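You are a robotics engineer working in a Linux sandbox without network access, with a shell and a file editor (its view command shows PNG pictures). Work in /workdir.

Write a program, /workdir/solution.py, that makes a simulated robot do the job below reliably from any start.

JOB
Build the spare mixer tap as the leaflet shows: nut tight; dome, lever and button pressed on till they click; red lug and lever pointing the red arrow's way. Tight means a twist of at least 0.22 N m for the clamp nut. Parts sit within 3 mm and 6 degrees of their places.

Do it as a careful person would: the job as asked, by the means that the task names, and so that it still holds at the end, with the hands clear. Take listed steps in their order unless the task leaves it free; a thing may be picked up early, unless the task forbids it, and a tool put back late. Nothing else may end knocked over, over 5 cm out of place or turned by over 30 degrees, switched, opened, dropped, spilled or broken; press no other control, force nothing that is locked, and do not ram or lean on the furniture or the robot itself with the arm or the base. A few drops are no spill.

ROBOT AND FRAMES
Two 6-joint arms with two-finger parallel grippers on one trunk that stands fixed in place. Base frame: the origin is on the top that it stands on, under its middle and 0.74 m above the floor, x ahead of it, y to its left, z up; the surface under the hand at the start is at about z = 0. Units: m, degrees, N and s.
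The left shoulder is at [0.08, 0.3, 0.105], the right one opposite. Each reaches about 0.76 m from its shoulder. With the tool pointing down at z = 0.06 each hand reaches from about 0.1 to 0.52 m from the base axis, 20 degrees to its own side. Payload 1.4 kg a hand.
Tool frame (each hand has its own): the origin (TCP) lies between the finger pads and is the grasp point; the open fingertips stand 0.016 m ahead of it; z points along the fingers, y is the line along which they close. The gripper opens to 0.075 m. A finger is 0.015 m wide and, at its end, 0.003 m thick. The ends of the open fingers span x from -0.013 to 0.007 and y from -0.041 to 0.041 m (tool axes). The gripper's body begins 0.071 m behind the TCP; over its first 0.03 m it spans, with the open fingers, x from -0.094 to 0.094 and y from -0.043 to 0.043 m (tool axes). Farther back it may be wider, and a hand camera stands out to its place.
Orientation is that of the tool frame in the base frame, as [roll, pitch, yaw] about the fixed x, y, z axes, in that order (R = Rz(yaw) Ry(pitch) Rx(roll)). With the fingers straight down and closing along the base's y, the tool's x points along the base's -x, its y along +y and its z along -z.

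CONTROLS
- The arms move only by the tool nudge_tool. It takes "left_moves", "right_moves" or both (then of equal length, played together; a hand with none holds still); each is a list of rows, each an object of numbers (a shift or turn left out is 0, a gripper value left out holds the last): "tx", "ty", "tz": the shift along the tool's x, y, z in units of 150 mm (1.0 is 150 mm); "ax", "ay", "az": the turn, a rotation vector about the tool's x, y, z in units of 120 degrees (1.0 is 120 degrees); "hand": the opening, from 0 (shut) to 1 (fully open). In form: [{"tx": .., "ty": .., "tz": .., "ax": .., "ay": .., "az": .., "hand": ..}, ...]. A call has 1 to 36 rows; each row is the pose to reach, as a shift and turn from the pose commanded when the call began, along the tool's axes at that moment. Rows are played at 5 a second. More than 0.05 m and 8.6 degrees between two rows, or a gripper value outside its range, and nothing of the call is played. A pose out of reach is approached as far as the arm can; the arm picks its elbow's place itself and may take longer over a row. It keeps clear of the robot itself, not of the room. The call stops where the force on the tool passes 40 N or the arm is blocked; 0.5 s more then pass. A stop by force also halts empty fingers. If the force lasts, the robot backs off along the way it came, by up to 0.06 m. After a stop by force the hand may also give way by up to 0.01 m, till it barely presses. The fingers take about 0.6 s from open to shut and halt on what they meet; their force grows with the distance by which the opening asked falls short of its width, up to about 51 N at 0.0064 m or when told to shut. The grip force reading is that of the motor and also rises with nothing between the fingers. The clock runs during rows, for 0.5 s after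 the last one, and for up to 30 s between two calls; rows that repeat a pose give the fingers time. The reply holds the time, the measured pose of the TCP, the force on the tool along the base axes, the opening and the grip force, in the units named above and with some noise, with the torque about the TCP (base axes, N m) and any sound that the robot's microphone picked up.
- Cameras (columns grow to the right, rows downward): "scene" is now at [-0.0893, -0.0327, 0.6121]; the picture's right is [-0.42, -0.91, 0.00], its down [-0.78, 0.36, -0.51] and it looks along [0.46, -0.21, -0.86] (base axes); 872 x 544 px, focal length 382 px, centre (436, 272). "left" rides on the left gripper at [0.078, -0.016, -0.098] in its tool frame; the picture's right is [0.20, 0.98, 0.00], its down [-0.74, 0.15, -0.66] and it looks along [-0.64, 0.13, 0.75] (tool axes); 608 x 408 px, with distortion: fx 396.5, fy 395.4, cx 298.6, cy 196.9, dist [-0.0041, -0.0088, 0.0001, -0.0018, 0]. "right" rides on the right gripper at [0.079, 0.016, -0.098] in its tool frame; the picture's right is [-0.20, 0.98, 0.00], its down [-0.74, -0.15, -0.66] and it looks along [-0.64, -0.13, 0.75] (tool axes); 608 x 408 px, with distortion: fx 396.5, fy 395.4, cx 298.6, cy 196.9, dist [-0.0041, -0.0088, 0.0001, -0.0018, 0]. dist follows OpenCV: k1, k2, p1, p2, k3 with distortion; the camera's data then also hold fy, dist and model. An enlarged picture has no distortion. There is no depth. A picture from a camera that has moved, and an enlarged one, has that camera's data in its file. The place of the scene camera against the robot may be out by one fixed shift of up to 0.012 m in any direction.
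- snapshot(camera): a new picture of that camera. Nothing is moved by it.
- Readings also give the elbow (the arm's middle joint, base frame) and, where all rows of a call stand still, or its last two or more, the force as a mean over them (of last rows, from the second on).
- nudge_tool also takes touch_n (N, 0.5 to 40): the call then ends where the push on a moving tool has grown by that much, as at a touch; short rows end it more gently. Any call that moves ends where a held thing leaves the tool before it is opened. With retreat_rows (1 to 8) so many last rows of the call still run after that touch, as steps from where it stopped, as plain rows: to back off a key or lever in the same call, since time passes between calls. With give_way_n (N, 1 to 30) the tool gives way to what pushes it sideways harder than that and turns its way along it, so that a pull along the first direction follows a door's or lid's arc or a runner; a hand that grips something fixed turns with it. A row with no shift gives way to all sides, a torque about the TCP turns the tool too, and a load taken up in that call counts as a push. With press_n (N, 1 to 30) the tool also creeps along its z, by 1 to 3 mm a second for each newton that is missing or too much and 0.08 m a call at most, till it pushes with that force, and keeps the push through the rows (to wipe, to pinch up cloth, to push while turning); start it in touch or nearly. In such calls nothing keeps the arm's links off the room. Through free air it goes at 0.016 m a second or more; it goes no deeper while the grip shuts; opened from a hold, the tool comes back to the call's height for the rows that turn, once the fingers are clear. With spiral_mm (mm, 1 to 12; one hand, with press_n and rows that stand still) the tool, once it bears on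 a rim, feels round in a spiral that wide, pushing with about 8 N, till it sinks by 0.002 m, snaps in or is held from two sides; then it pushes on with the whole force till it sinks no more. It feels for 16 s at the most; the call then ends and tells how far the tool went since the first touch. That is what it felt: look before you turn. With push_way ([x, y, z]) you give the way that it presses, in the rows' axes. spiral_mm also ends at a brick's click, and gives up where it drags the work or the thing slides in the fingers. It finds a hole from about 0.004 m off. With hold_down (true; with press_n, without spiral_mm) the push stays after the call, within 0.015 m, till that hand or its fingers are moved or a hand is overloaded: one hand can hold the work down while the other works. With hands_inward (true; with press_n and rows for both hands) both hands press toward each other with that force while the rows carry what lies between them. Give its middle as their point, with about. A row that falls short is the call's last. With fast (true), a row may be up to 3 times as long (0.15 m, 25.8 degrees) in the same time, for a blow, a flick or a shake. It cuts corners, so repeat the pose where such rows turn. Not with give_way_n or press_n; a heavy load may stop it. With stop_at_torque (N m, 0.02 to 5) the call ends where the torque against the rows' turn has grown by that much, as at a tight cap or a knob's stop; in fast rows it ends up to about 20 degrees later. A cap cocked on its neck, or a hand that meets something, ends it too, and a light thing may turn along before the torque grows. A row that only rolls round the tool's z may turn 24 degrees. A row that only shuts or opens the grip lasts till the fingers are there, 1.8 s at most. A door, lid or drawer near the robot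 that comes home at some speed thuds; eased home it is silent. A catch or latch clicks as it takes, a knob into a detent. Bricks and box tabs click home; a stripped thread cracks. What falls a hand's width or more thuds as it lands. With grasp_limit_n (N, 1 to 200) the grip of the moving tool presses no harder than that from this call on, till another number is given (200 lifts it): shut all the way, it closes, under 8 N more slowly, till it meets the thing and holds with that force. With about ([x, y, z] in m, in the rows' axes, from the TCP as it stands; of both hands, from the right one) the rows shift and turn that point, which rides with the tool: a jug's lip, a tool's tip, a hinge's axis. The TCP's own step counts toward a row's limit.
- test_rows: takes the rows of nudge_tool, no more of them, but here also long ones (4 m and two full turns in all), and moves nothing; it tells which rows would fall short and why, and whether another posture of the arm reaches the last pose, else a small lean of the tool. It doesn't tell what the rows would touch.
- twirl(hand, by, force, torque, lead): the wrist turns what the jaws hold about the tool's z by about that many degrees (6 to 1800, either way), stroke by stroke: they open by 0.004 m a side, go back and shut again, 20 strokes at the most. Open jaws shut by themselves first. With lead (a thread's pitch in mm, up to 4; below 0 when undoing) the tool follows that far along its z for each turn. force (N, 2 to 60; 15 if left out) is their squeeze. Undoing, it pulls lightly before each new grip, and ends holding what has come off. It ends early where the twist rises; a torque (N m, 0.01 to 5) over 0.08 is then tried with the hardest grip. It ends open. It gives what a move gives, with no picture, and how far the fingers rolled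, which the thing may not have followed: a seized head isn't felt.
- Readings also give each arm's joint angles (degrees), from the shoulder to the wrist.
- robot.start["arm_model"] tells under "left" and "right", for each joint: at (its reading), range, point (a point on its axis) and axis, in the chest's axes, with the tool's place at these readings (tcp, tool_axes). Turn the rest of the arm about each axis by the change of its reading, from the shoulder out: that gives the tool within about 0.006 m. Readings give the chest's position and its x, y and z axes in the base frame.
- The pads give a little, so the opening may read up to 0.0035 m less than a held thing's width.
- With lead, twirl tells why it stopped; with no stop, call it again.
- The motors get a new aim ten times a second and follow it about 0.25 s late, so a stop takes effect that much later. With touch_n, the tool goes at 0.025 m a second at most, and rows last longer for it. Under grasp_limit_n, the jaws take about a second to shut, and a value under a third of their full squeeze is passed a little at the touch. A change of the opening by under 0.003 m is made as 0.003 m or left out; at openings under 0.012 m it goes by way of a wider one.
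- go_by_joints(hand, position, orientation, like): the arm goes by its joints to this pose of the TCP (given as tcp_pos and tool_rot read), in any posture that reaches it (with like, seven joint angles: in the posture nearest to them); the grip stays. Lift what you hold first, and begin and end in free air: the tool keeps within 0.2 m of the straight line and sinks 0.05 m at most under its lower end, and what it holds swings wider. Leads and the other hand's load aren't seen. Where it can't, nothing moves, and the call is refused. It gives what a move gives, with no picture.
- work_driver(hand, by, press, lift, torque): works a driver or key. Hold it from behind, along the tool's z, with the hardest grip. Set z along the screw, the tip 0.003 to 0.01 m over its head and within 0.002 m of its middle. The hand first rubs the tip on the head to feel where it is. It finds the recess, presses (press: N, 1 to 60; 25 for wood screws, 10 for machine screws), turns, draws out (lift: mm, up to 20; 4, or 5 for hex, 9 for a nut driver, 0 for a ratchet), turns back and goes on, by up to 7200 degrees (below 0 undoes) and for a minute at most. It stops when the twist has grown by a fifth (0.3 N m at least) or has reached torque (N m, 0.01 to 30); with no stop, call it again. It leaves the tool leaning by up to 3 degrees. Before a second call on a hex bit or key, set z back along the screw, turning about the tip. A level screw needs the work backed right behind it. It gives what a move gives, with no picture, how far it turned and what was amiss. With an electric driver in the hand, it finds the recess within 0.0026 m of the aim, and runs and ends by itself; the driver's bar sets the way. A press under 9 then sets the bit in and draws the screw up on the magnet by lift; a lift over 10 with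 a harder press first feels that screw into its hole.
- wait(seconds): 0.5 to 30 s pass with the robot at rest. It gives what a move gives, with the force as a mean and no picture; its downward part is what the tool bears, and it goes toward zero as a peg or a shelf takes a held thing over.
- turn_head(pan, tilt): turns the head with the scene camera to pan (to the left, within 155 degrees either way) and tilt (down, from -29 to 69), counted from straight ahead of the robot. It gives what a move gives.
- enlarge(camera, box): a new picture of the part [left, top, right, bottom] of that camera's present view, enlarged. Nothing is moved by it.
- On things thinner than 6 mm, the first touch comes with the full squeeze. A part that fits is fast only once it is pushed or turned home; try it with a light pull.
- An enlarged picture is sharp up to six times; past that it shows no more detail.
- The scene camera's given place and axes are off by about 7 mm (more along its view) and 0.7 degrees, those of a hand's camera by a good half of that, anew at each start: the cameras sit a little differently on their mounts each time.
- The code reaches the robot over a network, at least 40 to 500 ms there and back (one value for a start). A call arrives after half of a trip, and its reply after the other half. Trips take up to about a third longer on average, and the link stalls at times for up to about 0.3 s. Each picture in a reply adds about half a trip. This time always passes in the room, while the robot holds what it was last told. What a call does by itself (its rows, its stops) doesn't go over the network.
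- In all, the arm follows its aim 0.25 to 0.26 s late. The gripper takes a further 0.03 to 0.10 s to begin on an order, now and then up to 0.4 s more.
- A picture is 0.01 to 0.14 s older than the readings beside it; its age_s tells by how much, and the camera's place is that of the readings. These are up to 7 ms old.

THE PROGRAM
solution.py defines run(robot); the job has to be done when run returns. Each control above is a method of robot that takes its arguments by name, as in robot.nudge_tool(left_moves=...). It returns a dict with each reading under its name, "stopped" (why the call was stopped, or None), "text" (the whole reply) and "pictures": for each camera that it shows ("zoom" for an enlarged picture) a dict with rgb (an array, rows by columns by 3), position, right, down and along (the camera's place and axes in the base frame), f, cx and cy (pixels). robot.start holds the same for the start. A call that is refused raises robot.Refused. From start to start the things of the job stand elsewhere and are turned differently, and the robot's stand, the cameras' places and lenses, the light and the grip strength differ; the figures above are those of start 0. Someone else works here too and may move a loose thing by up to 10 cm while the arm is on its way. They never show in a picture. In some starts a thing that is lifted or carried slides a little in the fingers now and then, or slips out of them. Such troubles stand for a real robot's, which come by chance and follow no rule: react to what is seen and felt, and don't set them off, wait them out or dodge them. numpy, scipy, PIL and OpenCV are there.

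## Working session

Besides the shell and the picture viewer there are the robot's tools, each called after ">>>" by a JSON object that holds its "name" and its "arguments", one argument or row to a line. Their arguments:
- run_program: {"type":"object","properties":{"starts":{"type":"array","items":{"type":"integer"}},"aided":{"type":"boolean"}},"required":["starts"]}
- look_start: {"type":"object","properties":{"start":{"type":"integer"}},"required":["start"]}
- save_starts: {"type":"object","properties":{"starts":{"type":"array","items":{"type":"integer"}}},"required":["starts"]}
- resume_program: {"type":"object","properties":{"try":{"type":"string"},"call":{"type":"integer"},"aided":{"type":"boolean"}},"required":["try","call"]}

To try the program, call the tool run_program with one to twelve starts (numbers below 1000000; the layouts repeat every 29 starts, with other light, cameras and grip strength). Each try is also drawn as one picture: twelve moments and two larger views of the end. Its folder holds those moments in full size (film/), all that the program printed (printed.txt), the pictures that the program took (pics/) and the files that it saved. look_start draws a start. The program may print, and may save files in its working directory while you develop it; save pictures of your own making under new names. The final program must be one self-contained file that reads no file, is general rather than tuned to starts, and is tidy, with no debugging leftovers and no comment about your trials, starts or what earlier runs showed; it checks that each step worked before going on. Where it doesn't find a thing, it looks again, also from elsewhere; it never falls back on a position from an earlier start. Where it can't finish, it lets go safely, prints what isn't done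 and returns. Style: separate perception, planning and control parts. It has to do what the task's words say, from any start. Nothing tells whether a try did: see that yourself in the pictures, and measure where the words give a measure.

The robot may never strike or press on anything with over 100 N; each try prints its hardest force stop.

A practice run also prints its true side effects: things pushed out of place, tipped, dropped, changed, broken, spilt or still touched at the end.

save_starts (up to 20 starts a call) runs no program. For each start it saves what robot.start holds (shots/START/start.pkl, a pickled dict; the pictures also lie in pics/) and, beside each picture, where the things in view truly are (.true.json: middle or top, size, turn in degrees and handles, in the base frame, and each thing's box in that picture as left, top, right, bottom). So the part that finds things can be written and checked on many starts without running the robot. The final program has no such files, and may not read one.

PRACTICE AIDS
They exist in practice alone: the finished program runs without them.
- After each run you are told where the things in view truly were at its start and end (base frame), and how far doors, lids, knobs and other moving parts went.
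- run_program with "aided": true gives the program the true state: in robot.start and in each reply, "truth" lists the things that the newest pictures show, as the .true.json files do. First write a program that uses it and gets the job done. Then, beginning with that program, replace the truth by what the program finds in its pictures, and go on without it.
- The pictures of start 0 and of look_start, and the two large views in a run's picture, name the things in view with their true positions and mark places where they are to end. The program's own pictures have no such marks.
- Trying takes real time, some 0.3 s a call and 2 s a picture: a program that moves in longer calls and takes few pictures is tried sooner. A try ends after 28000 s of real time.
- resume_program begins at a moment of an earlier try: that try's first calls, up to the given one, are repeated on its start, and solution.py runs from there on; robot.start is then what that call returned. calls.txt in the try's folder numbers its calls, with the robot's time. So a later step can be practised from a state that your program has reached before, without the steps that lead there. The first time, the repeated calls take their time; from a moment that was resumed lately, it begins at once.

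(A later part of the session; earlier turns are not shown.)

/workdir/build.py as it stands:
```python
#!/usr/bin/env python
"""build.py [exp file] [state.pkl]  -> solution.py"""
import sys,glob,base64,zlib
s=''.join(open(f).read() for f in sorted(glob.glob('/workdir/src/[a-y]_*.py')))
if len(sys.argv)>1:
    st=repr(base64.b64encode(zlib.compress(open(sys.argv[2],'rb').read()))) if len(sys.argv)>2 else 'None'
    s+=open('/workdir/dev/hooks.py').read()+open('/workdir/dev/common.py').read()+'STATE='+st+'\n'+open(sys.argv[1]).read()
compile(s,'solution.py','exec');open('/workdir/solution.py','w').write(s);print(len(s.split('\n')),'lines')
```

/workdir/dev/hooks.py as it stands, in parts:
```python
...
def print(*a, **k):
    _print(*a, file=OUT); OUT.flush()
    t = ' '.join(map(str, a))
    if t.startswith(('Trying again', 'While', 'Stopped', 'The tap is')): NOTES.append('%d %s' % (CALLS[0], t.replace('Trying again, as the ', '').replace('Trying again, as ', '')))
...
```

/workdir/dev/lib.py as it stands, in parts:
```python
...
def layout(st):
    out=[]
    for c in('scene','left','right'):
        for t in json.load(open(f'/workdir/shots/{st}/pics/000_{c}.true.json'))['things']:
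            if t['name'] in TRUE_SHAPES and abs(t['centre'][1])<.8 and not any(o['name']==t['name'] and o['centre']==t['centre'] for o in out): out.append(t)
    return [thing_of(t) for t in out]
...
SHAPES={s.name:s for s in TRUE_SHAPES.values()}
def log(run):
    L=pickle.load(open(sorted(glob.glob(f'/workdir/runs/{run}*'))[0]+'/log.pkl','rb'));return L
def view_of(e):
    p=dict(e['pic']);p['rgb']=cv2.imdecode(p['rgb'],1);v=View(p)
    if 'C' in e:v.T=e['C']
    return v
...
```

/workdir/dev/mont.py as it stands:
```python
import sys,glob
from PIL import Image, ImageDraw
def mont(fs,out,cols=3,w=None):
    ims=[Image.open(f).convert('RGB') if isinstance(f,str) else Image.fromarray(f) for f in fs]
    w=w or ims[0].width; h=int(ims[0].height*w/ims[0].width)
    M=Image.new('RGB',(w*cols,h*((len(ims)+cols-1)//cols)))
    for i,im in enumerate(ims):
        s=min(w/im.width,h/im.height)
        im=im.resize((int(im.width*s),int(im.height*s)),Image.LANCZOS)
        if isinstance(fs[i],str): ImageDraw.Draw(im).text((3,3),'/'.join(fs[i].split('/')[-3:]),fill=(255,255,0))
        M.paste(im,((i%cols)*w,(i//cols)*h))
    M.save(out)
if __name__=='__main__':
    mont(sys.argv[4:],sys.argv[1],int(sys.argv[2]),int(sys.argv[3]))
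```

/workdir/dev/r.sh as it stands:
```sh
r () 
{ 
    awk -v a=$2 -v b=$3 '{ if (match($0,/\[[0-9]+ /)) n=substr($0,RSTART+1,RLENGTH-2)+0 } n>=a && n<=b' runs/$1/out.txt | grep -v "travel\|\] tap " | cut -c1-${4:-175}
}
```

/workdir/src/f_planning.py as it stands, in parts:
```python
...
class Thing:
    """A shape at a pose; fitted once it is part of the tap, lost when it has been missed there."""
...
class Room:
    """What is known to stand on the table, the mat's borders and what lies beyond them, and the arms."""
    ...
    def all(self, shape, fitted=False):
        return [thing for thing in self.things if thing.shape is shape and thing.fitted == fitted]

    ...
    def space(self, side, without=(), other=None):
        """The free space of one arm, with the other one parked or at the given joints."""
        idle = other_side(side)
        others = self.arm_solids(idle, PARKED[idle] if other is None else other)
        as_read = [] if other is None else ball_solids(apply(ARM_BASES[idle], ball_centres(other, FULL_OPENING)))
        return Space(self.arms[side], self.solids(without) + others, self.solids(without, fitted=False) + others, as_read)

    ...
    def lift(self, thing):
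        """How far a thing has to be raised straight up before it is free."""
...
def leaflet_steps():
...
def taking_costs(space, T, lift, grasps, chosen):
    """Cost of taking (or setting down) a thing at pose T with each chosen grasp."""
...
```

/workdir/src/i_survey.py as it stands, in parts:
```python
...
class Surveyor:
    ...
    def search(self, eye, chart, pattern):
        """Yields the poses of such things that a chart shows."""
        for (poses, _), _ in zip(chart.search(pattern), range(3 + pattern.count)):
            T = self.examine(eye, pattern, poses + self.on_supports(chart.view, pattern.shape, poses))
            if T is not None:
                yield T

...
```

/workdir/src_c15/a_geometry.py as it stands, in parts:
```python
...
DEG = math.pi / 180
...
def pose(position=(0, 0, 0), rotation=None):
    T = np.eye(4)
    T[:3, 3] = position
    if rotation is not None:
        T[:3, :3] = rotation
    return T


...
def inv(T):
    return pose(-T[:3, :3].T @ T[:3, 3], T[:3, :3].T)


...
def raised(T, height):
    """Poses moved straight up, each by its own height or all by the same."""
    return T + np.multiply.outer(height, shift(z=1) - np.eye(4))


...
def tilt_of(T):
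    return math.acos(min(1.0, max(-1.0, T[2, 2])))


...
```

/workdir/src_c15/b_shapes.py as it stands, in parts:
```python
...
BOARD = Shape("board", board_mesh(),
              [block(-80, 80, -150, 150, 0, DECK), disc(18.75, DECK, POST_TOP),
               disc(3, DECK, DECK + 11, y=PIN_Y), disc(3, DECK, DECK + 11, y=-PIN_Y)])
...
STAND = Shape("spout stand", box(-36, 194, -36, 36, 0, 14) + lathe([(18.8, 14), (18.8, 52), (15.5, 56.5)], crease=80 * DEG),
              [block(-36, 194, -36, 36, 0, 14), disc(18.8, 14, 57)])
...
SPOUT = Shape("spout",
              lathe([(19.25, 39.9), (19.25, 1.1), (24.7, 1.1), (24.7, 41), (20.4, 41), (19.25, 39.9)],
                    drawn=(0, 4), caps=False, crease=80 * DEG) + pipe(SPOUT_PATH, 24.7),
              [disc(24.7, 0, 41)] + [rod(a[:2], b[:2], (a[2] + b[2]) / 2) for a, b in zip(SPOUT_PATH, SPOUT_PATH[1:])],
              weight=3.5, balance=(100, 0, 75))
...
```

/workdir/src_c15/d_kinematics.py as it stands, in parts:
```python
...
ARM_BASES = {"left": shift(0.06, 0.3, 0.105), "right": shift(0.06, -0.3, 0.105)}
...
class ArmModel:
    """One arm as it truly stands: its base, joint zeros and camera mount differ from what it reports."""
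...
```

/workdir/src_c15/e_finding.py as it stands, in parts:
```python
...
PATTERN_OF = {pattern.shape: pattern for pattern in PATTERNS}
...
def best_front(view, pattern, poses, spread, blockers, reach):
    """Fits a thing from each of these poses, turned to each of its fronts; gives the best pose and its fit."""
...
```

```bash
cd /workdir/dev; cat > sh4.py <<'E'
from lib import *
import re
for d in sorted(glob.glob('../runs/03[78]_start*')):
    txt=open(d+'/out.txt').read();m=re.search(r'\[(\d+) \d+s\] front spout \d',txt)
    n=int(m.group(1));st=int(d.split('start')[1]);L=log(d[8:]);e=[x for x in L if x['n']==n][0]
    if e['side']!='scene': continue
    v=view_of(e);W=e['world']['things'];things=[Thing(SHAPES[a],T,f) for a,T,f in W]
    stand=[t for t in things if t.shape is STAND]
    if not stand: print(d[8:],'no stand');continue
    bl=[(t.shape.mesh,inv(v.T)@t.T) for t in things];room=Room();room.things=things
    T,f=best_front(v,PATTERN_OF[SPOUT],[raised(stand[0].T,.014)],[.016,.016,.008,.12,.12,.08],bl,.016)
    tr=[t for t in layout(st%29) if t.shape is SPOUT][0]
    print(d[8:],'on peg' if tilt_of(tr.T)<5*DEG else '      ','%.2f'%f.support,f.count,'| logged',txt[m.start():].split('\n')[0][-0:][22:32])
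E
python sh4.py
cat > pc1.py <<'E'
from lib import *
steps=leaflet_steps();out=[]
for st in range(29):
    room=Room();room.things=layout(st);room.board=[t for t in room.things if t.shape is BOARD][0];room.board.fitted=True
    mount=pose((.078,0,-.098));room.arms={s:ArmModel(s,mount) for s in ARM_BASES};row=[]
    for step in steps:
        for t in room.all(step.shape):
            c=min((taking_costs(room.space(s,[t]),t.T,room.lift(t),step.grasps,slice(None))+step.grasps.cost).min() for s in room.arms)
            if c>3: row.append('%s %.1f'%(t.shape.name,c))
    if row: print(st,row)
E
python pc1.py
```

```text
037_start101 on peg 0.90 304 | logged .53 179 [4
037_start102        0.16 42 | logged .79 244 [ 
037_start103        0.00 0 | logged .90 276 [3
037_start104        0.15 48 | logged .74 243 [ 
037_start105 on peg 0.87 297 | logged .76 256 [5
037_start106        0.00 0 | logged .90 293 [ 
037_start107 on peg 0.88 285 | logged .88 286 [ 
037_start108        0.17 51 | logged .86 300 [ 
037_start109        0.10 30 | logged .91 304 [ 
037_start110 on peg 0.81 268 | logged .28 95 [ 5
037_start111        0.16 33 | logged .88 295 [ 
037_start95 on peg 0.83 268 | logged .27 82 [ 4
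038_start103        0.00 0 | logged .90 276 [3
038_start112 on peg 0.88 272 | logged .40 96 [ 5
038_start113        0.23 52 | logged .86 301 [ 
038_start114        0.19 36 | logged .83 255 [ 
038_start115 on peg 0.84 284 | logged .84 286 [ 
038_start116        0.15 20 | logged .82 243 [ 
038_start117        0.11 25 | logged .87 268 [ 
038_start118        0.11 18 | logged .88 294 [ 
038_start119        0.16 35 | logged .86 293 [ 
038_start120        0.14 17 | logged .71 228 [ 
038_start121 on peg 0.88 303 | logged .88 306 [4
038_start122        0.18 33 | logged .85 256 [ 
13 ['button inf']
22 ['clamp nut 6.4']
```

```bash
cd /workdir; cat dev/exp8.py | cut -c1-220; python build.py dev/exp8.py && python -c "import ast;ast.parse(open('solution.py').read())"
```

```text
def run(robot): dev_main(robot,whole)
3333 lines
```

>>> {"name": "run_program", "arguments": {
  "starts": [123,124,125,126,127,128,129,130,131,132,133,141]
}}

```text
start 123: the program ran to its end; ended at 1405 s after 846 calls; force stops 0; side effects: none; picture: runs/039_start123/film.png
truly, at the start (base frame, m): mixer tap body middle [0.309, 0.129, 0.064], turned -89.0 degrees; deck gasket middle [0.272, 0.395, 0.016], turned -15.0 degrees; deck plate middle [0.295, 0.484, 0.02], turned -15.0 degrees; bearing ring middle [0.202, -0.29, 0.004], turned 0.0 degrees; swivel spout middle [0.496, -0.281, 0.031], turned 178.0 degrees; bearing ring middle [0.207, -0.077, 0.004], turned 115.0 degrees; tap cartridge middle [0.21, -0.187, 0.026], turned -45.0 degrees; clamp nut middle [0.441, 0.06, 0.009], turned 141.0 degrees; dome cover middle [0.105, -0.021, 0.013], turned 145.0 degrees; steel lever middle [0.33, -0.249, 0.017], turned -103.0 degrees; lever button middle [0.18,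 0.156, 0.005], turned 170.0 degrees; spout stand middle [0.484, -0.2, 0.029], turned -110.0 degrees; plate rest middle [0.284, 0.439, 0.007], turned -105.0 degrees; leaflet middle [0.595, 0.187, 0.133], turned -87.0 degrees
truly, at the end (base frame, m): mixer tap body middle [0.309, 0.129, 0.064], turned -89.0 degrees; deck gasket middle [0.308, 0.13, 0.043], turned 91.0 degrees; deck plate middle [0.355, 0.384, 0.018], turned -33.0 degrees; bearing ring middle [0.309, 0.129, 0.057], turned 65.0 degrees; swivel spout middle [0.093, -0.08, 0.023], turned -88.0 degrees; bearing ring middle [0.309, 0.129, 0.049], turned -167.0 degrees; tap cartridge middle [0.21, -0.187, 0.026], turned -45.0 degrees; clamp nut middle [0.441, 0.06, 0.009], turned 141.0 degrees; dome cover middle [0.105, -0.021, 0.013], turned 145.0 degrees; steel lever middle [0.33, -0.249, 0.017], turned -103.0 degrees; lever button middle [0.18, 0.156, 0.005], turned 170.0 degrees; spout stand middle [0.484, -0.2, 0.029], turned -110.0 degrees
done 4 67 gasket slipped out of the fingers. | 102 feel gask True | 129 deck plate slipped out of the fingers. | 168 bearing ring does not sit right. | 200 bearing ring does not sit right. | 321 bearing ring was not found. | 401 bearing ring was not found. | 484 bearing ring was not found. | 508 bearing ring and the tap do not show together. | 632 spout does not show on the tap. | 755 spout does not show on the tap. | EXC  time limit')
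                                        ^^^^^^^^^^^^^^^^^^^^^^^^^^^^^^^^^^^^
RuntimeError: dev time limit

start 124: the program ran to its end; ended at 830 s after 522 calls; force stops 0; side effects: none; picture: runs/039_start124/film.png
truly, at the start (base frame, m): mixer tap body middle [0.269, 0.002, 0.064], turned -90.0 degrees; deck gasket middle [0.254, 0.299, 0.016], turned -4.0 degrees; deck plate middle [0.261, 0.39, 0.02], turned -4.0 degrees; bearing ring middle [0.164, -0.242, 0.004], turned -78.0 degrees; swivel spout middle [0.378, -0.304, 0.077], turned 0.0 degrees; bearing ring middle [0.131, 0.029, 0.004], turned 117.0 degrees; tap cartridge middle [0.214, -0.335, 0.026], turned -75.0 degrees; clamp nut middle [0.4, -0.06, 0.009], turned 10.0 degrees; dome cover middle [0.605, -0.237, 0.013], turned -48.0 degrees; steel lever middle [0.282, -0.337, 0.017], turned -15.0 degrees; lever button middle [0.219, -0.194, 0.005], turned -28.0 degrees; spout stand middle [0.378, -0.298, 0.029], turned -90.0 degrees; plate rest middle [0.257, 0.345, 0.007], turned -94.0 degrees; leaflet middle [0.554, 0.07, 0.133], turned -90.0 degrees
truly, at the end (base frame, m): mixer tap body middle [0.269, 0.002, 0.064], turned -90.0 degrees; deck gasket middle [0.269, 0.002, 0.043], turned -90.0 degrees; deck plate middle [0.268, 0.002, 0.051], turned -90.0 degrees; bearing ring middle [0.269, 0.002, 0.11], turned -135.0 degrees; swivel spout middle [0.182, 0.001, 0.125], turned -90.0 degrees; bearing ring middle [0.269, 0.002, 0.06], turned 124.0 degrees; dome cover middle [0.269, 0.002, 0.127], turned 13.0 degrees; steel lever middle [0.243, 0.002, 0.159], turned -90.0 degrees; lever button middle [0.268, 0.002, 0.169], turned 46.0 degrees
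done 10 162 feel bear False | 202 feel spou True | 207 feel spou True | 235 left arm was stopped: out of reach. | 522 The tap is built.

start 125: the program ran to its end; ended at 900 s after 567 calls; force stops 0; side effects: none; picture: runs/039_start125/film.png
truly, at the start (base frame, m): mixer tap body middle [0.312, -0.134, 0.064], turned 173.0 degrees; deck gasket middle [0.249, 0.061, 0.016], turned -22.0 degrees; deck plate middle [0.283, 0.147, 0.02], turned -22.0 degrees; bearing ring middle [0.489, -0.664, 0.004], turned -156.0 degrees; swivel spout middle [0.481, -0.499, 0.077], turned 4.0 degrees; bearing ring middle [0.216, -0.292, 0.004], turned -40.0 degrees; tap cartridge middle [0.287, -0.554, 0.026], turned 78.0 degrees; clamp nut middle [0.371, -0.55, 0.009], turned 35.0 degrees; dome cover middle [0.119, -0.48, 0.013], turned 4.0 degrees; steel lever middle [0.198, -0.597, 0.017], turned -113.0 degrees; lever button middle [0.367, -0.455, 0.005], turned 18.0 degrees; plate rest middle [0.266, 0.104, 0.007], turned -112.0 degrees; spout stand middle [0.481, -0.492, 0.029], turned -86.0 degrees
truly, at the end (base frame, m): mixer tap body middle [0.312, -0.134, 0.064], turned 173.0 degrees; deck gasket middle [0.311, -0.134, 0.043], turned -7.0 degrees; deck plate middle [0.312, -0.134, 0.051], turned -7.0 degrees; bearing ring middle [0.311, -0.135, 0.11], turned -74.0 degrees; swivel spout middle [0.324, -0.049, 0.125], turned 172.0 degrees; bearing ring middle [0.311, -0.134, 0.06], turned 6.0 degrees; tap cartridge middle [0.312, -0.133, 0.131], turned 173.0 degrees; clamp nut middle [0.312, -0.134, 0.126], turned 110.0 degrees; dome cover middle [0.312, -0.134, 0.127], turned 138.0 degrees; steel lever middle [0.314, -0.109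, 0.159], turned 174.0 degrees; lever button middle [0.312, -0.134, 0.169], turned 80.0 degrees
done 10 78 feel gask True | 103 feel deck True | 168 spout cannot be fitted as it is held. | 309 clamp nut is not where it was. | 567 The tap is built.

start 126: the program ran to its end; ended at 777 s after 472 calls; force stops 0; side effects: none; picture: runs/039_start126/film.png
truly, at the start (base frame, m): mixer tap body middle [0.297, 0.086, 0.064], turned -154.0 degrees; deck gasket middle [0.259, 0.386, 0.016], turned 12.0 degrees; deck plate middle [0.241, 0.476, 0.02], turned 12.0 degrees; bearing ring middle [0.333, -0.216, 0.004], turned 105.0 degrees; swivel spout middle [0.348, -0.149, 0.031], turned 72.0 degrees; bearing ring middle [0.175, -0.297, 0.004], turned 69.0 degrees; tap cartridge middle [0.064, -0.154, 0.026], turned -130.0 degrees; clamp nut middle [0.126, -0.136, 0.009], turned -8.0 degrees; dome cover middle [0.312, -0.348, 0.013], turned 57.0 degrees; steel lever middle [0.598, -0.138, 0.017], turned 150.0 degrees; lever button middle [0.345, -0.101, 0.005], turned -145.0 degrees; spout stand middle [0.435, -0.19, 0.029], turned -92.0 degrees; leaflet middle [0.586, 0.217, 0.133], turned -90.0 degrees; plate rest middle [0.25, 0.431, 0.007], turned -78.0 degrees
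truly, at the end (base frame, m): mixer tap body middle [0.297, 0.086, 0.064], turned -154.0 degrees; deck gasket middle [0.297, 0.086, 0.043], turned -154.0 degrees; deck plate middle [0.297, 0.086, 0.051], turned 26.0 degrees; bearing ring middle [0.297, 0.086, 0.06], turned 119.0 degrees; swivel spout middle [0.258, 0.163, 0.125], turned -153.0 degrees; bearing ring middle [0.297, 0.086, 0.11], turned 85.0 degrees; clamp nut middle [0.297, 0.086, 0.126], turned 9.0 degrees; dome cover middle [0.297, 0.086, 0.127], turned 133.0 degrees; steel lever middle [0.286, 0.108, 0.159], turned -155.0 degrees; lever button middle [0.297, 0.086, 0.169], turned -140.0 degrees
done 10 82 feel gask True | 119 feel deck True | 472 The tap is built.

start 127: the program ran to its end; ended at 789 s after 499 calls; force stops 0; side effects: none; picture: runs/039_start127/film.png
truly, at the start (base frame, m): mixer tap body middle [0.186, 0.009, 0.064], turned 87.0 degrees; deck gasket middle [0.314, 0.301, 0.016], turned 27.0 degrees; deck plate middle [0.272, 0.383, 0.02], turned 27.0 degrees; bearing ring middle [0.409, -0.116, 0.004], turned 86.0 degrees; swivel spout middle [0.437, -0.305, 0.077], turned -2.0 degrees; bearing ring middle [0.331, -0.422, 0.004], turned -54.0 degrees; tap cartridge middle [0.643, -0.175, 0.026], turned -142.0 degrees; clamp nut middle [0.393, -0.013, 0.009], turned -4.0 degrees; dome cover middle [0.327, -0.326, 0.013], turned -78.0 degrees; steel lever middle [0.219, -0.345, 0.017], turned -59.0 degrees; lever button middle [0.246, -0.233, 0.005], turned -20.0 degrees; spout stand middle [0.437, -0.298, 0.029], turned -92.0 degrees; plate rest middle [0.293, 0.342, 0.007], turned -63.0 degrees; leaflet middle [0.605, 0.083, 0.133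], turned -91.0 degrees
truly, at the end (base frame, m): mixer tap body middle [0.186, 0.009, 0.064], turned 87.0 degrees; deck gasket middle [0.186, 0.01, 0.043], turned -94.0 degrees; deck plate middle [0.185, 0.009, 0.051], turned -93.0 degrees; bearing ring middle [0.186, 0.01, 0.06], turned 132.0 degrees; swivel spout middle [0.272, 0.004, 0.125], turned 86.0 degrees; bearing ring middle [0.186, 0.01, 0.11], turned 22.0 degrees; clamp nut middle [0.186, 0.009, 0.126], turned -32.0 degrees; dome cover middle [0.186, 0.009, 0.127], turned -13.0 degrees; steel lever middle [0.21, 0.007, 0.159], turned 86.0 degrees; lever button middle [0.185, 0.009, 0.169], turned 66.0 degrees
done 10 93 deck plate cannot be fitted as it is held. | 119 deck plate and the tap do not show together. | 499 The tap is built.

start 128: the program ran to its end; ended at 627 s after 317 calls; force stops 0; side effects: none; picture: runs/039_start128/film.png
truly, at the start (base frame, m): mixer tap body middle [0.25, -0.042, 0.064], turned -94.0 degrees; deck gasket middle [0.248, 0.207, 0.016], turned 0.0 degrees; deck plate middle [0.248, 0.299, 0.02], turned 0.0 degrees; bearing ring middle [0.172, -0.301, 0.004], turned 51.0 degrees; swivel spout middle [0.41, -0.39, 0.024], turned -89.0 degrees; bearing ring middle [0.036, -0.098, 0.004], turned -6.0 degrees; tap cartridge middle [0.397, -0.033, 0.026], turned 128.0 degrees; clamp nut middle [0.387, -0.157, 0.009], turned -141.0 degrees; steel lever middle [0.188, -0.539, 0.017], turned -68.0 degrees; lever button middle [0.51, -0.236, 0.005], turned -150.0 degrees; spout stand middle [0.377, -0.38, 0.029], turned -74.0 degrees; plate rest middle [0.248, 0.253, 0.007], turned -90.0 degrees; leaflet middle [0.551, 0.008,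 0.133], turned -91.0 degrees
truly, at the end (base frame, m): mixer tap body middle [0.25, -0.042, 0.064], turned -94.0 degrees; deck gasket middle [0.255, 0.141, 0.009], turned 0.0 degrees; deck plate middle [0.248, 0.299, 0.02], turned 0.0 degrees; bearing ring middle [0.172, -0.301, 0.004], turned 51.0 degrees; swivel spout middle [0.41, -0.39, 0.024], turned -89.0 degrees; bearing ring middle [0.036, -0.098, 0.004], turned -6.0 degrees; tap cartridge middle [0.397, -0.033, 0.026], turned 128.0 degrees; clamp nut middle [0.387, -0.157, 0.009], turned -141.0 degrees; dome cover middle [0.165, -0.407, 0.013], turned -74.0 degrees; steel lever middle [0.188, -0.539, 0.017], turned -68.0 degrees; lever button middle [0.51, -0.236, 0.005], turned -150.0 degrees
done 0 65 gasket slipped out of the fingers. | 77 gasket cannot be taken where it lies. | 89 gasket cannot be taken where it lies. | 124 gasket cannot be taken where it lies. | 136 gasket cannot be taken where it lies. | 169 gasket cannot be taken where it lies. | 181 gasket cannot be taken where it lies. | 216 gasket cannot be taken where it lies. | 228 gasket cannot be taken where it lies. | 261 gasket cannot be taken where it lies. | 271 gasket cannot be taken where it lies. | 283 gasket cannot be taken where it lies. | 317 Stopped, as the gasket could not be fitted. Not done: gasket, deck plate, bearing ring, spout, bearing ring, cartridge, clamp nut, dome, lever, button.

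start 129: the program ran to its end; ended at 1378 s after 852 calls; force stops 0; side effects: none; picture: runs/039_start129/film.png
truly, at the start (base frame, m): mixer tap body middle [0.312, 0.227, 0.064], turned -88.0 degrees; deck gasket middle [0.294, 0.481, 0.016], turned -11.0 degrees; deck plate middle [0.311, 0.571, 0.02], turned -11.0 degrees; bearing ring middle [0.44, 0.188, 0.004], turned -11.0 degrees; swivel spout middle [0.528, -0.077, 0.027], turned -108.0 degrees; bearing ring middle [0.181, 0.022, 0.004], turned -149.0 degrees; tap cartridge middle [0.159, -0.185, 0.026], turned -63.0 degrees; clamp nut middle [0.14, 0.133, 0.009], turned -136.0 degrees; dome cover middle [0.307, -0.002, 0.013], turned -86.0 degrees; steel lever middle [0.134, -0.065, 0.017], turned -67.0 degrees; lever button middle [0.616, -0.078, 0.005], turned -101.0 degrees; leaflet middle [0.604, 0.27, 0.133], turned -90.0 degrees; spout stand middle [0.527, -0.106, 0.029], turned -69.0 degrees; plate rest middle [0.303, 0.526, 0.007], turned -101.0 degrees
truly, at the end (base frame, m): mixer tap body middle [0.289, 0.247, 0.064], turned -88.0 degrees; deck gasket middle [0.289, 0.247, 0.043], turned 92.0 degrees; deck plate middle [0.289, 0.248, 0.051], turned -88.0 degrees; bearing ring middle [0.289, 0.247, 0.11], turned -18.0 degrees; swivel spout middle [0.203, 0.248, 0.125], turned -90.0 degrees; bearing ring middle [0.289, 0.247, 0.06], turned -153.0 degrees; tap cartridge middle [0.122, 0.049, 0.026], turned -179.0 degrees; clamp nut middle [0.14, 0.133, 0.009], turned -136.0 degrees; dome cover middle [0.307, -0.002, 0.013], turned -86.0 degrees; steel lever middle [0.134, -0.065, 0.017], turned -67.0 degrees; lever button middle [0.616, -0.078, 0.005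], turned -101.0 degrees
done 5 40 board was moved. | 126 feel deck True | 304 cartridge cannot be fitted as it is held. | 332 cartridge cannot be fitted as it is held. | 360 cartridge cannot be fitted as it is held. | 389 cartridge cannot be fitted as it is held. | 417 cartridge cannot be fitted as it is held. | 445 cartridge cannot be fitted as it is held. | 473 cartridge cannot be fitted as it is held. | 532 no grasp brings the cartridge home. | 581 no grasp brings the cartridge home. | 649 no grasp brings the cartridge home. | 751 no grasp brings the cartridge home. | 848 no grasp brings the cartridge home. | 852 Stopped, as the cartridge could not be fitted. Not done: cartridge, clamp nut, dome, lever, button.

start 130: the program ran to its end; ended at 783 s after 478 calls; force stops 0; side effects: none; picture: runs/039_start130/film.png
truly, at the start (base frame, m): mixer tap body middle [0.318, 0.235, 0.064], turned 86.0 degrees; deck gasket middle [0.359, 0.493, 0.016], turned 11.0 degrees; deck plate middle [0.341, 0.583, 0.02], turned 11.0 degrees; bearing ring middle [0.458, 0.087, 0.004], turned 58.0 degrees; swivel spout middle [0.52, -0.087, 0.077], turned 10.0 degrees; bearing ring middle [0.222, -0.243, 0.004], turned -101.0 degrees; tap cartridge middle [0.426, -0.034, 0.026], turned 85.0 degrees; clamp nut middle [0.136, -0.043, 0.009], turned 7.0 degrees; dome cover middle [0.146, 0.037, 0.013], turned 42.0 degrees; steel lever middle [0.108, -0.13, 0.017], turned -159.0 degrees; lever button middle [0.214, 0.028, 0.005], turned 150.0 degrees; leaflet middle [0.604, 0.27, 0.133], turned -90.0 degrees; plate rest middle [0.35, 0.538, 0.007], turned -79.0 degrees; spout stand middle [0.519, -0.081, 0.029], turned -80.0 degrees
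truly, at the end (base frame, m): mixer tap body middle [0.318, 0.235, 0.064], turned 86.0 degrees; deck gasket middle [0.317, 0.236, 0.043], turned -94.0 degrees; deck plate middle [0.317, 0.235, 0.051], turned -94.0 degrees; bearing ring middle [0.318, 0.235, 0.06], turned 4.0 degrees; swivel spout middle [0.404, 0.228, 0.125], turned 85.0 degrees; bearing ring middle [0.318, 0.235, 0.11], turned -31.0 degrees; tap cartridge middle [0.319, 0.235, 0.131], turned 86.0 degrees; dome cover middle [0.318, 0.235, 0.127], turned 105.0 degrees; steel lever middle [0.343, 0.233, 0.159], turned 86.0 degrees; lever button middle [0.318, 0.235, 0.169], turned -166.0 degrees
done 10 80 feel gask True | 138 feel bear False | 187 feel spou True | 192 feel spou True | 478 The tap is built.

start 131: the program ran to its end; ended at 781 s after 471 calls; force stops 0; side effects: none; picture: runs/039_start131/film.png
truly, at the start (base frame, m): mixer tap body middle [0.306, 0.028, 0.064], turned -92.0 degrees; deck gasket middle [0.324, 0.274, 0.016], turned -6.0 degrees; deck plate middle [0.334, 0.365, 0.02], turned -6.0 degrees; bearing ring middle [0.204, -0.205, 0.004], turned -103.0 degrees; swivel spout middle [0.62, -0.302, 0.023], turned 31.0 degrees; bearing ring middle [0.235, -0.39, 0.004], turned -79.0 degrees; tap cartridge middle [0.444, -0.052, 0.026], turned 168.0 degrees; clamp nut middle [0.338, -0.225, 0.009], turned -111.0 degrees; dome cover middle [0.346, -0.375, 0.013], turned 127.0 degrees; steel lever middle [0.069, -0.097, 0.017], turned -37.0 degrees; lever button middle [0.14, -0.179, 0.005], turned -62.0 degrees; plate rest middle [0.329, 0.319, 0.007], turned -96.0 degrees; spout stand middle [0.523, -0.304, 0.029], turned -76.0 degrees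; leaflet middle [0.59, 0.142, 0.133], turned -89.0 degrees
truly, at the end (base frame, m): mixer tap body middle [0.306, 0.028, 0.064], turned -92.0 degrees; deck gasket middle [0.306, 0.029, 0.043], turned -92.0 degrees; deck plate middle [0.306, 0.029, 0.051], turned -92.0 degrees; bearing ring middle [0.306, 0.028, 0.06], turned -28.0 degrees; swivel spout middle [0.219, 0.031, 0.125], turned -92.0 degrees; bearing ring middle [0.305, 0.029, 0.11], turned 28.0 degrees; tap cartridge middle [0.304, 0.028, 0.131], turned -93.0 degrees; dome cover middle [0.306, 0.028, 0.127], turned -166.0 degrees; steel lever middle [0.281, 0.029, 0.159], turned -93.0 degrees; lever button middle [0.306, 0.028, 0.169], turned -36.0 degrees
done 10 78 feel gask False | 108 feel deck False | 112 feel deck False | 471 The tap is built.

start 132: the program ran to its end; ended at 1400 s after 735 calls; force stops 0; side effects: none; picture: runs/039_start132/film.png
truly, at the start (base frame, m): mixer tap body middle [0.254, 0.195, 0.064], turned -144.0 degrees; deck gasket middle [0.537, 0.3, 0.016], turned -36.0 degrees; deck plate middle [0.59, 0.375, 0.02], turned -36.0 degrees; bearing ring middle [0.134, -0.102, 0.004], turned 83.0 degrees; swivel spout middle [0.461, 0.133, 0.023], turned 133.0 degrees; bearing ring middle [0.305, 0.019, 0.004], turned -64.0 degrees; tap cartridge middle [0.351, -0.21, 0.026], turned 0.0 degrees; clamp nut middle [0.058, 0.093, 0.009], turned 106.0 degrees; dome cover middle [0.235, -0.058, 0.013], turned -163.0 degrees; steel lever middle [-0.021, -0.114, 0.017], turned -136.0 degrees; lever button middle [0.342, -0.298, 0.005], turned -167.0 degrees; spout stand middle [0.253, -0.175, 0.029], turned -135.0 degrees; plate rest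 middle [0.563, 0.337, 0.007], turned -126.0 degrees; leaflet middle [0.618, -0.024, 0.133], turned -135.0 degrees
truly, at the end (base frame, m): mixer tap body middle [0.254, 0.195, 0.064], turned -144.0 degrees; deck gasket middle [0.253, 0.195, 0.043], turned 36.0 degrees; deck plate middle [0.254, 0.196, 0.051], turned 36.0 degrees; bearing ring middle [0.254, 0.195, 0.06], turned -169.0 degrees; swivel spout middle [0.21, 0.27, 0.125], turned -149.0 degrees; bearing ring middle [0.254, 0.196, 0.11], turned -43.0 degrees; dome cover middle [0.254, 0.195, 0.127], turned -126.0 degrees; steel lever middle [0.239, 0.215, 0.159], turned -143.0 degrees; lever button middle [0.26, 0.2, 0.172], turned -171.0 degrees; spout stand middle [0.253, -0.175, 0.029], turned -135.0 degrees; flat screen middle [-0.332, -0.552, 0.011], turned -135.0 degrees
done 9 129 feel bear True | 211 feel bear True | 274 cartridge could not be lined up. | 511 button does not sit right. | 591 button was not found. | 602 button is not where it was. | 684 button was not found. | EXC  time limit')
                                        ^^^^^^^^^^^^^^^^^^^^^^^^^^^^^^^^^^^^
RuntimeError: dev time limit

start 133: the program ran to its end; ended at 838 s after 461 calls; force stops 0; side effects: none; picture: runs/039_start133/film.png
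truly, at the start (base frame, m): mixer tap body middle [0.245, 0.022, 0.064], turned 141.0 degrees; deck gasket middle [0.319, 0.293, 0.016], turned 20.0 degrees; deck plate middle [0.287, 0.379, 0.02], turned 20.0 degrees; bearing ring middle [0.295, -0.194, 0.004], turned 174.0 degrees; swivel spout middle [0.567, -0.328, 0.048], turned -164.0 degrees; bearing ring middle [0.304, -0.337, 0.004], turned -135.0 degrees; tap cartridge middle [0.2, -0.244, 0.026], turned 157.0 degrees; clamp nut middle [0.387, -0.233, 0.009], turned -96.0 degrees; dome cover middle [0.311, -0.452, 0.013], turned -98.0 degrees; steel lever middle [0.39, -0.326, 0.017], turned -174.0 degrees; lever button middle [0.132, -0.201, 0.005], turned -136.0 degrees; plate rest middle [0.303, 0.336, 0.007], turned -70.0 degrees; spout stand middle [0.519, -0.301, 0.029], turned -92.0 degrees; leaflet middle [0.582, 0.122, 0.133], turned -85.0 degrees
truly, at the end (base frame, m): mixer tap body middle [0.245, 0.022, 0.064], turned 141.0 degrees; deck gasket middle [0.246, 0.023, 0.043], turned -39.0 degrees; deck plate middle [0.245, 0.022, 0.051], turned -39.0 degrees; bearing ring middle [0.245, 0.022, 0.06], turned 144.0 degrees; swivel spout middle [0.3, 0.089, 0.125], turned 141.0 degrees; bearing ring middle [0.245, 0.023, 0.11], turned -74.0 degrees; clamp nut middle [0.245, 0.022, 0.126], turned -49.0 degrees; dome cover middle [0.245, 0.022, 0.127], turned -6.0 degrees; steel lever middle [0.261, 0.042, 0.159], turned 141.0 degrees; lever button middle [0.245, 0.023, 0.169], turned -43.0 degrees
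done 10 79 feel gask True | 461 The tap is built.

start 141: the program ran to its end; ended at 848 s after 471 calls; force stops 0; side effects: none; picture: runs/039_start141/film.png
truly, at the start (base frame, m): mixer tap body middle [0.308, -0.183, 0.064], turned -86.0 degrees; deck gasket middle [0.276, 0.07, 0.016], turned 25.0 degrees; deck plate middle [0.236, 0.154, 0.02], turned 25.0 degrees; bearing ring middle [0.138, -0.217, 0.004], turned -11.0 degrees; swivel spout middle [0.503, -0.518, 0.077], turned -7.0 degrees; bearing ring middle [0.255, -0.399, 0.004], turned -138.0 degrees; tap cartridge middle [0.26, -0.656, 0.026], turned -61.0 degrees; clamp nut middle [0.445, -0.138, 0.009], turned -69.0 degrees; dome cover middle [0.156, -0.418, 0.013], turned 69.0 degrees; steel lever middle [0.364, -0.484, 0.017], turned -148.0 degrees; lever button middle [0.201, -0.624, 0.005], turned -66.0 degrees; plate rest middle [0.256, 0.112, 0.007], turned -65.0 degrees
truly, at the end (base frame, m): mixer tap body middle [0.308, -0.183, 0.064], turned -86.0 degrees; deck gasket middle [0.307, -0.184, 0.043], turned 94.0 degrees; deck plate middle [0.307, -0.184, 0.051], turned 94.0 degrees; bearing ring middle [0.308, -0.183, 0.06], turned -110.0 degrees; swivel spout middle [0.222, -0.192, 0.125], turned -84.0 degrees; bearing ring middle [0.308, -0.183, 0.11], turned -89.0 degrees; tap cartridge middle [0.306, -0.184, 0.131], turned -86.0 degrees; clamp nut middle [0.308, -0.183, 0.126], turned -111.0 degrees; dome cover middle [0.308, -0.183, 0.127], turned 72.0 degrees; steel lever middle [0.282, -0.185, 0.159], turned -85.0 degrees; lever button middle [0.307, -0.183, 0.169], turned -14.0 degrees
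done 10 110 feel deck True | 177 feel spou True | 180 feel spou True | 183 feel spou True | 419 button is not where it was. | 471 The tap is built.
```

```bash
cd /workdir; . dev/r.sh; r 039_start128 56 92 170; ls runs/039_start128 | grep -E "fit_0(5[6-9]|[67])|state"
```

```text
[57 84s] front board 0.94 509 [252.98 -45.94  -0.06] 176 0 [ 0.05  0.03 -0.06 -0.01 -0.02 -0.  ]
== survey [57 84s] lack [] 565 69
== [58 84s] gasket [253.43 202.36  14.06] left 1.2  None
[60 89s] front gasket 0.91 139 [253.53 204.28  14.7 ] 89 0 [ 0.1   1.92  0.64  0.05 -0.2   0.1 ]
   [61 91s] settled miss [-0.11 -0.4  -0.32  0.23  0.17  0.06] F [-0.5  0.   0.6] M [0.03 0.01 0.  ] op 72.0 0.0
   [62 92s] settled miss [ 0.31 -1.08 -0.43  0.23  0.17 -0.14] F [ 0.3 -0.1  1. ] M [ 0.02  0.04 -0.04] op 72.0 0.1
   [63 94s] fingers miss [ 0.21 -0.57 -0.72  0.14  0.07 -0.08] F [-1.   0.5  1.2] M [ 0.01 -0.03  0.02] op 55.4 16.1
  [65 98.2] stopped in row 6 (left hand): the held thing left the tool; the commanded pose is now the measured one stopped in row 6 (left hand): the held thing left the t
Trying again, as the gasket slipped out of the fingers.
   [67 100s] fingers miss [ 0.2   0.2   0.   -0.08  0.04  0.06] F [0.8 0.4 0.5] M [ 0.   -0.03 -0.04] op 38.6 0.2
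[71 106s] front board 0.95 508 [252.94 -45.9    0.01] 176 0 [ 0.01  0.07  0.01  0.01 -0.02  0.01]
   forget gasket [273.89 125.26  95.18]
[72 106s] ontap gasket 0.13 50 [  0.05   0.    68.14   0.51  -0.05 179.92]
[74 106s] front gasket 0.68 217 [256.13 134.72  15.44] 89 1 [-10.87  -5.28  15.44   1.03   0.01  -0.74]
[74 106s] IDENT gasket 0.89 276 [261.05 137.66   4.49] t10
[76 106s] front gasket 0.87 267 [258.32 136.33   9.59] 89 11 [-2.73 -1.33  5.09  0.84  0.2   0.05]
[76 106s] IDENT gasket 0.87 267 [260.54 137.32   5.59] t11
== survey [76 106s] lack [] 320 28
== [77 106s] gasket [260.54 137.32   5.59] left inf  None
Trying again, as the gasket cannot be taken where it lies.
[79 106s] front board 0.95 516 [252.94 -45.91   0.01] 176 0 [ 0.01  0.06  0.01  0.01 -0.01  0.01]
   forget gasket [260.54 137.32   5.59]
[80 106s] ontap gasket 0.13 50 [ 0.04  0.   67.86 -0.12 -0.02 -0.71]
[82 106s] front gasket 0.17 72 [  67.63 -325.38   -6.37] 15 0 [-13.37   5.62  -6.37   0.47   0.17  -0.21]
[82 106s] IDENT gasket 0.29 119 [  49.84 -319.69    8.5 ] t6
[83 106s] front gasket 0.13 55 [ 89.53 317.58   8.73] 168 1 [-0.47  9.58 -5.27 -0.64  0.27  2.71]
[83 106s] IDENT gasket 0.26 104 [ 59.88 287.23   1.46] t3
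[84 106s] front gasket 0.14 59 [  20.04 -388.21   14.81] 83 0 [ 2.04  2.79  0.81  0.03 -0.05  0.73]
[84 106s] IDENT gasket 0.28 115 [  39.7  -448.33    0.15] t0
[85 106s] front gasket 0.46 138 [-75.33   7.02  10.3 ] 92 0 [ 2.67 -6.98 -3.7  -0.05  0.19  1.63]
[85 106s] IDENT gasket 0.53 164 [-66.81   7.31  -0.18] t0
[86 106s] front gasket 0.88 270 [258.55 136.48   9.16] 89 11 [-2.   -0.84  3.57  0.72 -0.06 -0.06]
[86 106s] IDENT gasket 0.88 270 [260.49 137.34   5.66] t11
[88 106s] front gasket 0.91 316 [258.67 136.58   8.93] 89 12 [-1.82 -0.77  3.27  0.7  -0.05 -0.02]
[88 106s] IDENT gasket 0.91 316 [260.34 137.32   5.93] t12
== survey [88 106s] lack [] 320 28
== [89 106s] gasket [260.34 137.32   5.93] left inf  None
Trying again, as the gasket cannot be taken where it lies.
[91 106s] front board 0.94 512 [252.93 -45.91   0.02] 176 0 [ 0.01  0.06  0.02  0.01 -0.01  0.01]
   forget gasket [260.34 137.32   5.93]
[92 106s] ontap gasket 0.14 54 [-0.01  0.03 65.2   0.19 -0.05  0.21]
fit_057_front.jpg
fit_060_front.jpg
fit_071_front.jpg
fit_072_ontap.jpg
fit_074_front.jpg
fit_074_ident.jpg
fit_076_front.jpg
fit_076_ident.jpg
fit_079_front.jpg
state_057_gasket.pkl
```

View /workdir/runs/039_start128/film.png

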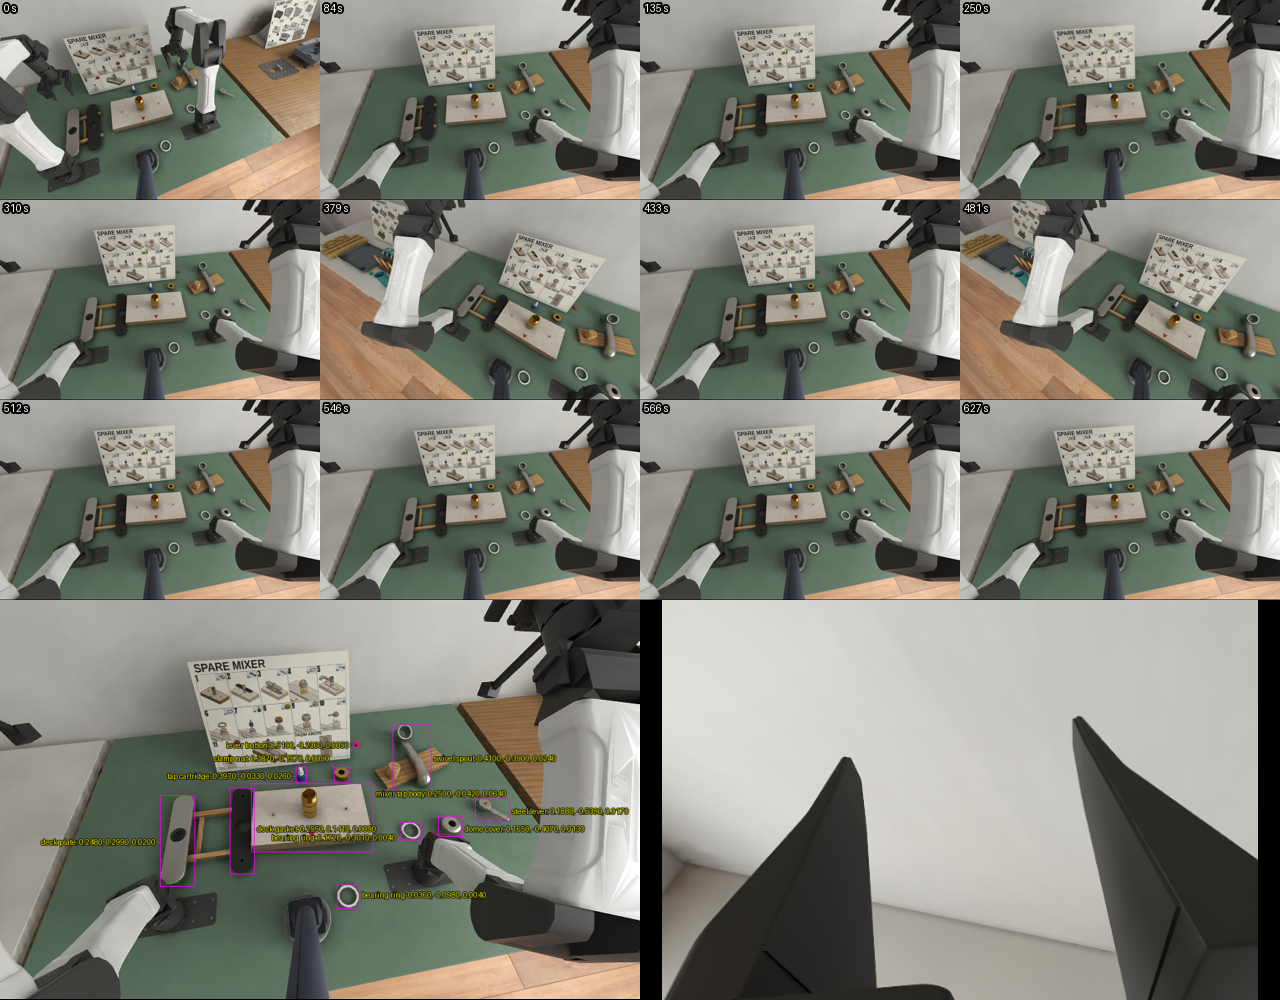

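```bash
cd /workdir; . dev/r.sh; r 039_start123 62 84 150 | grep -v settled; echo ...;  r 039_start123 118 172 150 | grep -v settled; ls runs/039_start123 | grep -E "fit_1[2-6]|state" | tr '\n' ' '
```

```text
[62 87s] front gasket 0.92 139 [286.15 399.59  15.58] 75 0 [ 0.1   3.37  1.83  0.06 -0.15  0.36]
   [66 93s] fingers miss [-0.42  0.77 -0.87  0.1   0.03  0.06] F [ 0.8 -0.9  1.2] M [0.02 0.04 0.02] op 55.4 17.2
  [67 95.5] stopped in row 5 (left hand): the held thing left the tool; the commanded pose is now the measured one stopped in row 5 (left hand): the h
Trying again, as the gasket slipped out of the fingers.
   [69 97s] fingers miss [ 0.18 -0.29  0.1   0.    0.   -0.1 ] F [-0.1  0.5 -0.4] M [-0.03  0.02 -0.01] op 31.4 0.1
[73 103s] front board 0.96 493 [320.28 130.24  -0.11] -180 0 [ 0.1  -0.   -0.11  0.01 -0.02 -0.  ]
   forget gasket [287.53 401.22  42.28]
[74 103s] ontap gasket 0.15 56 [  0.06  -0.03  67.85   0.37   0.08 179.96]
[76 103s] front gasket 0.15 63 [134.63 357.04  21.35] 139 0 [14.63 10.04  7.35  0.26 -0.1  -3.54]
[76 103s] IDENT gasket 0.22 81 [144.46 346.39  13.77] t0
[77 103s] front gasket 0.21 82 [145.47 406.8   13.69] 139 0 [-10.53   2.8   -0.31   0.05   0.28   3.73]
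[77 103s] IDENT gasket 0.39 141 [178.19 425.54  13.86] t0
[78 103s] front gasket 0.16 66 [  83.87 -318.6    -1.2 ] 14 0 [-9.13  0.4  -1.2  -0.26 -0.2  -0.91]
[78 103s] IDENT gasket 0.28 117 [  60.6  -281.47    4.39] t4
[79 103s] front gasket 0.12 42 [ 96.21 414.29  15.24] 94 0 [ 9.21 -7.71  1.24  0.19  0.24 -3.52]
[79 103s] IDENT gasket 0.27 99 [118.36 443.74  14.01] t0
[80 103s] front gasket 0.24 98 [293.99 407.39  45.07] 75 1 [ 6.46  6.17  2.79  0.24  0.05 -0.01]
[80 103s] IDENT gasket 0.91 378 [285.1  397.65  13.9 ] t0
[82 103s] front gasket 0.89 369 [284.86 397.59  14.06] 75 0 [-0.24 -0.05  0.16  0.05 -0.08 -0.36]
[82 103s] IDENT gasket 0.89 369 [284.85 397.59  14.06] t0
== survey [82 103s] lack [] 453 41
== [83 103s] gasket [284.85 397.59  14.06] left 1.8  None
...
[119 178s] ontap gasket 0.94 351 [ 0.02 -0.01 40.81 -0.05 -0.08 -0.05]
== [120 178s] deck plate [310.04 485.53  14.22] left 0.9  None
[122 182s] front deck plate 1.00 208 [309.79 489.07  16.99] 75 0 [-0.24  3.54  2.76  0.37 -0.    0.67]
   [127 188s] fingers miss [ 0.08  0.01 -0.63 -0.01  0.07 -0.1 ] F [-0.4 -0.7  0.8] M [-0.02 -0.02 -0.01] op 54.7 44.6
  [129 192.1] stopped in row 7 (left hand): the held thing left the tool; the commanded pose is now the measured one stopped in row 7 (left hand): the
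Trying again, as the deck plate slipped out of the fingers.
   [131 194s] fingers miss [-0.4  -0.   -0.08 -0.12  0.14  0.21] F [-0.5  0.4  0.1] M [ 0.05 -0.02  0.  ] op 16.1 0.0
[135 200s] front board 0.92 453 [320.31 130.23  -0.15] -180 0 [ 0.13 -0.01 -0.15  0.01 -0.03 -0.01]
   forget deck plate [387.21 334.48 101.3 ]
[136 200s] ontap deck plate 0.76 240 [   0.37   -0.2    40.43    0.91   -0.32 -179.94]
== survey [137 200s] lack [] 429 72
[138 200s] ontap deck plate 0.80 262 [   0.35   -0.24   40.38    0.93   -0.4  -179.9 ]
== [139 200s] bearing ring [ 210.01 -287.23    0.1 ] left 1.3  None
== [139 200s] bearing ring [217.07 -74.38   0.02] right 1.1  None
[141 207s] front bearing ring 0.93 380 [214.9  -76.58   1.64] -0 0 [-2.17 -2.2   1.62 -0.22  0.13 -0.  ]
   [144 211s] fingers miss [-0.67 -0.36 -1.59 -0.    0.22 -0.27] F [ 0.6  0.1 -1.1] M [0.02 0.01 0.02] op 48.2 11.4
[147 217s]   tapfit 0.84 257 [-1.25  0.31  1.45 -0.02  0.05  0.05]
[147 217s] held 0.80 321 [-0.81  0.27 -0.03  0.   -0.18  0.08]
[151 221s]   tapfit 0.83 262 [-0.44  0.14  1.59  0.04  0.02 -0.08]
[151 221s] held 0.78 313 [ 0.07 -0.    0.24 -0.05  0.06  0.09]
[153 222s]   tapfit 0.83 273 [-0.2  -0.07  0.86 -0.06  0.04 -0.07]
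[153 222s] held 0.81 322 [-0.03  0.01  0.04  0.08 -0.05  0.05]
   [154 224s] lower to 130.9 lag -1.7 miss [-0.85 -0.02 -1.7  -0.23  0.37  0.09] F [-0.3  1.2  0.2] M [-0.02  0.04 -0.01] op 48.0 9.7
   [157 228s] lower to 119.9 lag -2.6 miss [-0.44  0.35 -2.56 -0.59  0.08  0.02] F [-0.9  1.3  0.2] M [ 0.02  0.02 -0.01] op 48.0 9.5
   [158 229s] lower to 100.9 lag 5.7 miss [-0.38 -0.9   5.71  0.12 -0.44 -0.03] F [-0.1 -0.4  1.3] M [-0.02  0.04 -0.02] op 48.0 9.6
   [159 231s] bear [2.5] at 100.9 lag 4.1 miss [-1.05 -0.6  -1.63 -0.65 -0.19  0.1 ] F [-1.2 -1.1  1.3] M [ 0.09  0.01 -0.01] op 48.0 9.3
   [160 232s] bear [2.5] at 100.9 lag 3.9 miss [-0.94 -0.6  -0.16 -0.65 -0.19  0.1 ] F [1.5 0.  2.7] M [0.03 0.06 0.  ] op 48.0 9.5
   [161 234s] lower to 62.9 lag 2.4 miss [-0.26 -0.88  2.45 -0.28 -0.36 -0.14] F [0.8 0.2 1. ] M [-0.01  0.    0.01] op 48.0 9.8
   [162 235s] lower to 57.6 lag 0.6 miss [-0.99 -0.76  0.63 -0.28 -0.36 -0.04] F [1.5 0.9 1.1] M [0.   0.03 0.02] op 48.0 9.5
   [163 236s] bear [2.5] at 57.6 lag -3.8 miss [ 0.05 -1.57 -4.36 -0.65 -0.19 -0.2 ] F [ 0.1  0.5 -0.5] M [-0.02  0.01 -0.01] op 48.0 9.7
   BIAS bearing ring felt [ 0.12 -1.76 -3.08 -0.65 -0.19 -0.2 ]
   [165 238s] fingers miss [-0.99  0.91 -0.03  0.09 -0.02  0.  ] F [-0.2  1.   0.4] M [0.02 0.02 0.  ] op 64.1 0.0
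[168 245s] ontap bearing ring 0.33 80 [  -0.      0.16   58.42   -0.41   -0.24 -160.27]
Trying again, as the bearing ring does not sit right.
[170 245s] front board 0.94 449 [320.29 130.22  -0.12] -180 0 [ 0.11 -0.02 -0.12 -0.   -0.03 -0.01]
[171 245s] ontap bearing ring 0.29 70 [  -0.04   -0.05   64.3    -0.07   -0.09 -160.27]
   forget bearing ring [320.05 128.34  53.78]
[172 245s] ontap bearing ring 0.29 67 [  -0.02   -0.05   64.22    0.06   -0.01 -160.27]
fit_122_front.jpg fit_135_front.jpg fit_136_ontap.jpg fit_138_ontap.jpg fit_141_front.jpg fit_147_held.jpg fit_151_held.jpg fit_153_held.jpg fit_168_ontap.jpg state_059_gasket.pkl state_119_deck_plate.pkl state_138_bearing_ring.pkl state_254_spout.pkl state_307_bearing_ring.pkl 
```

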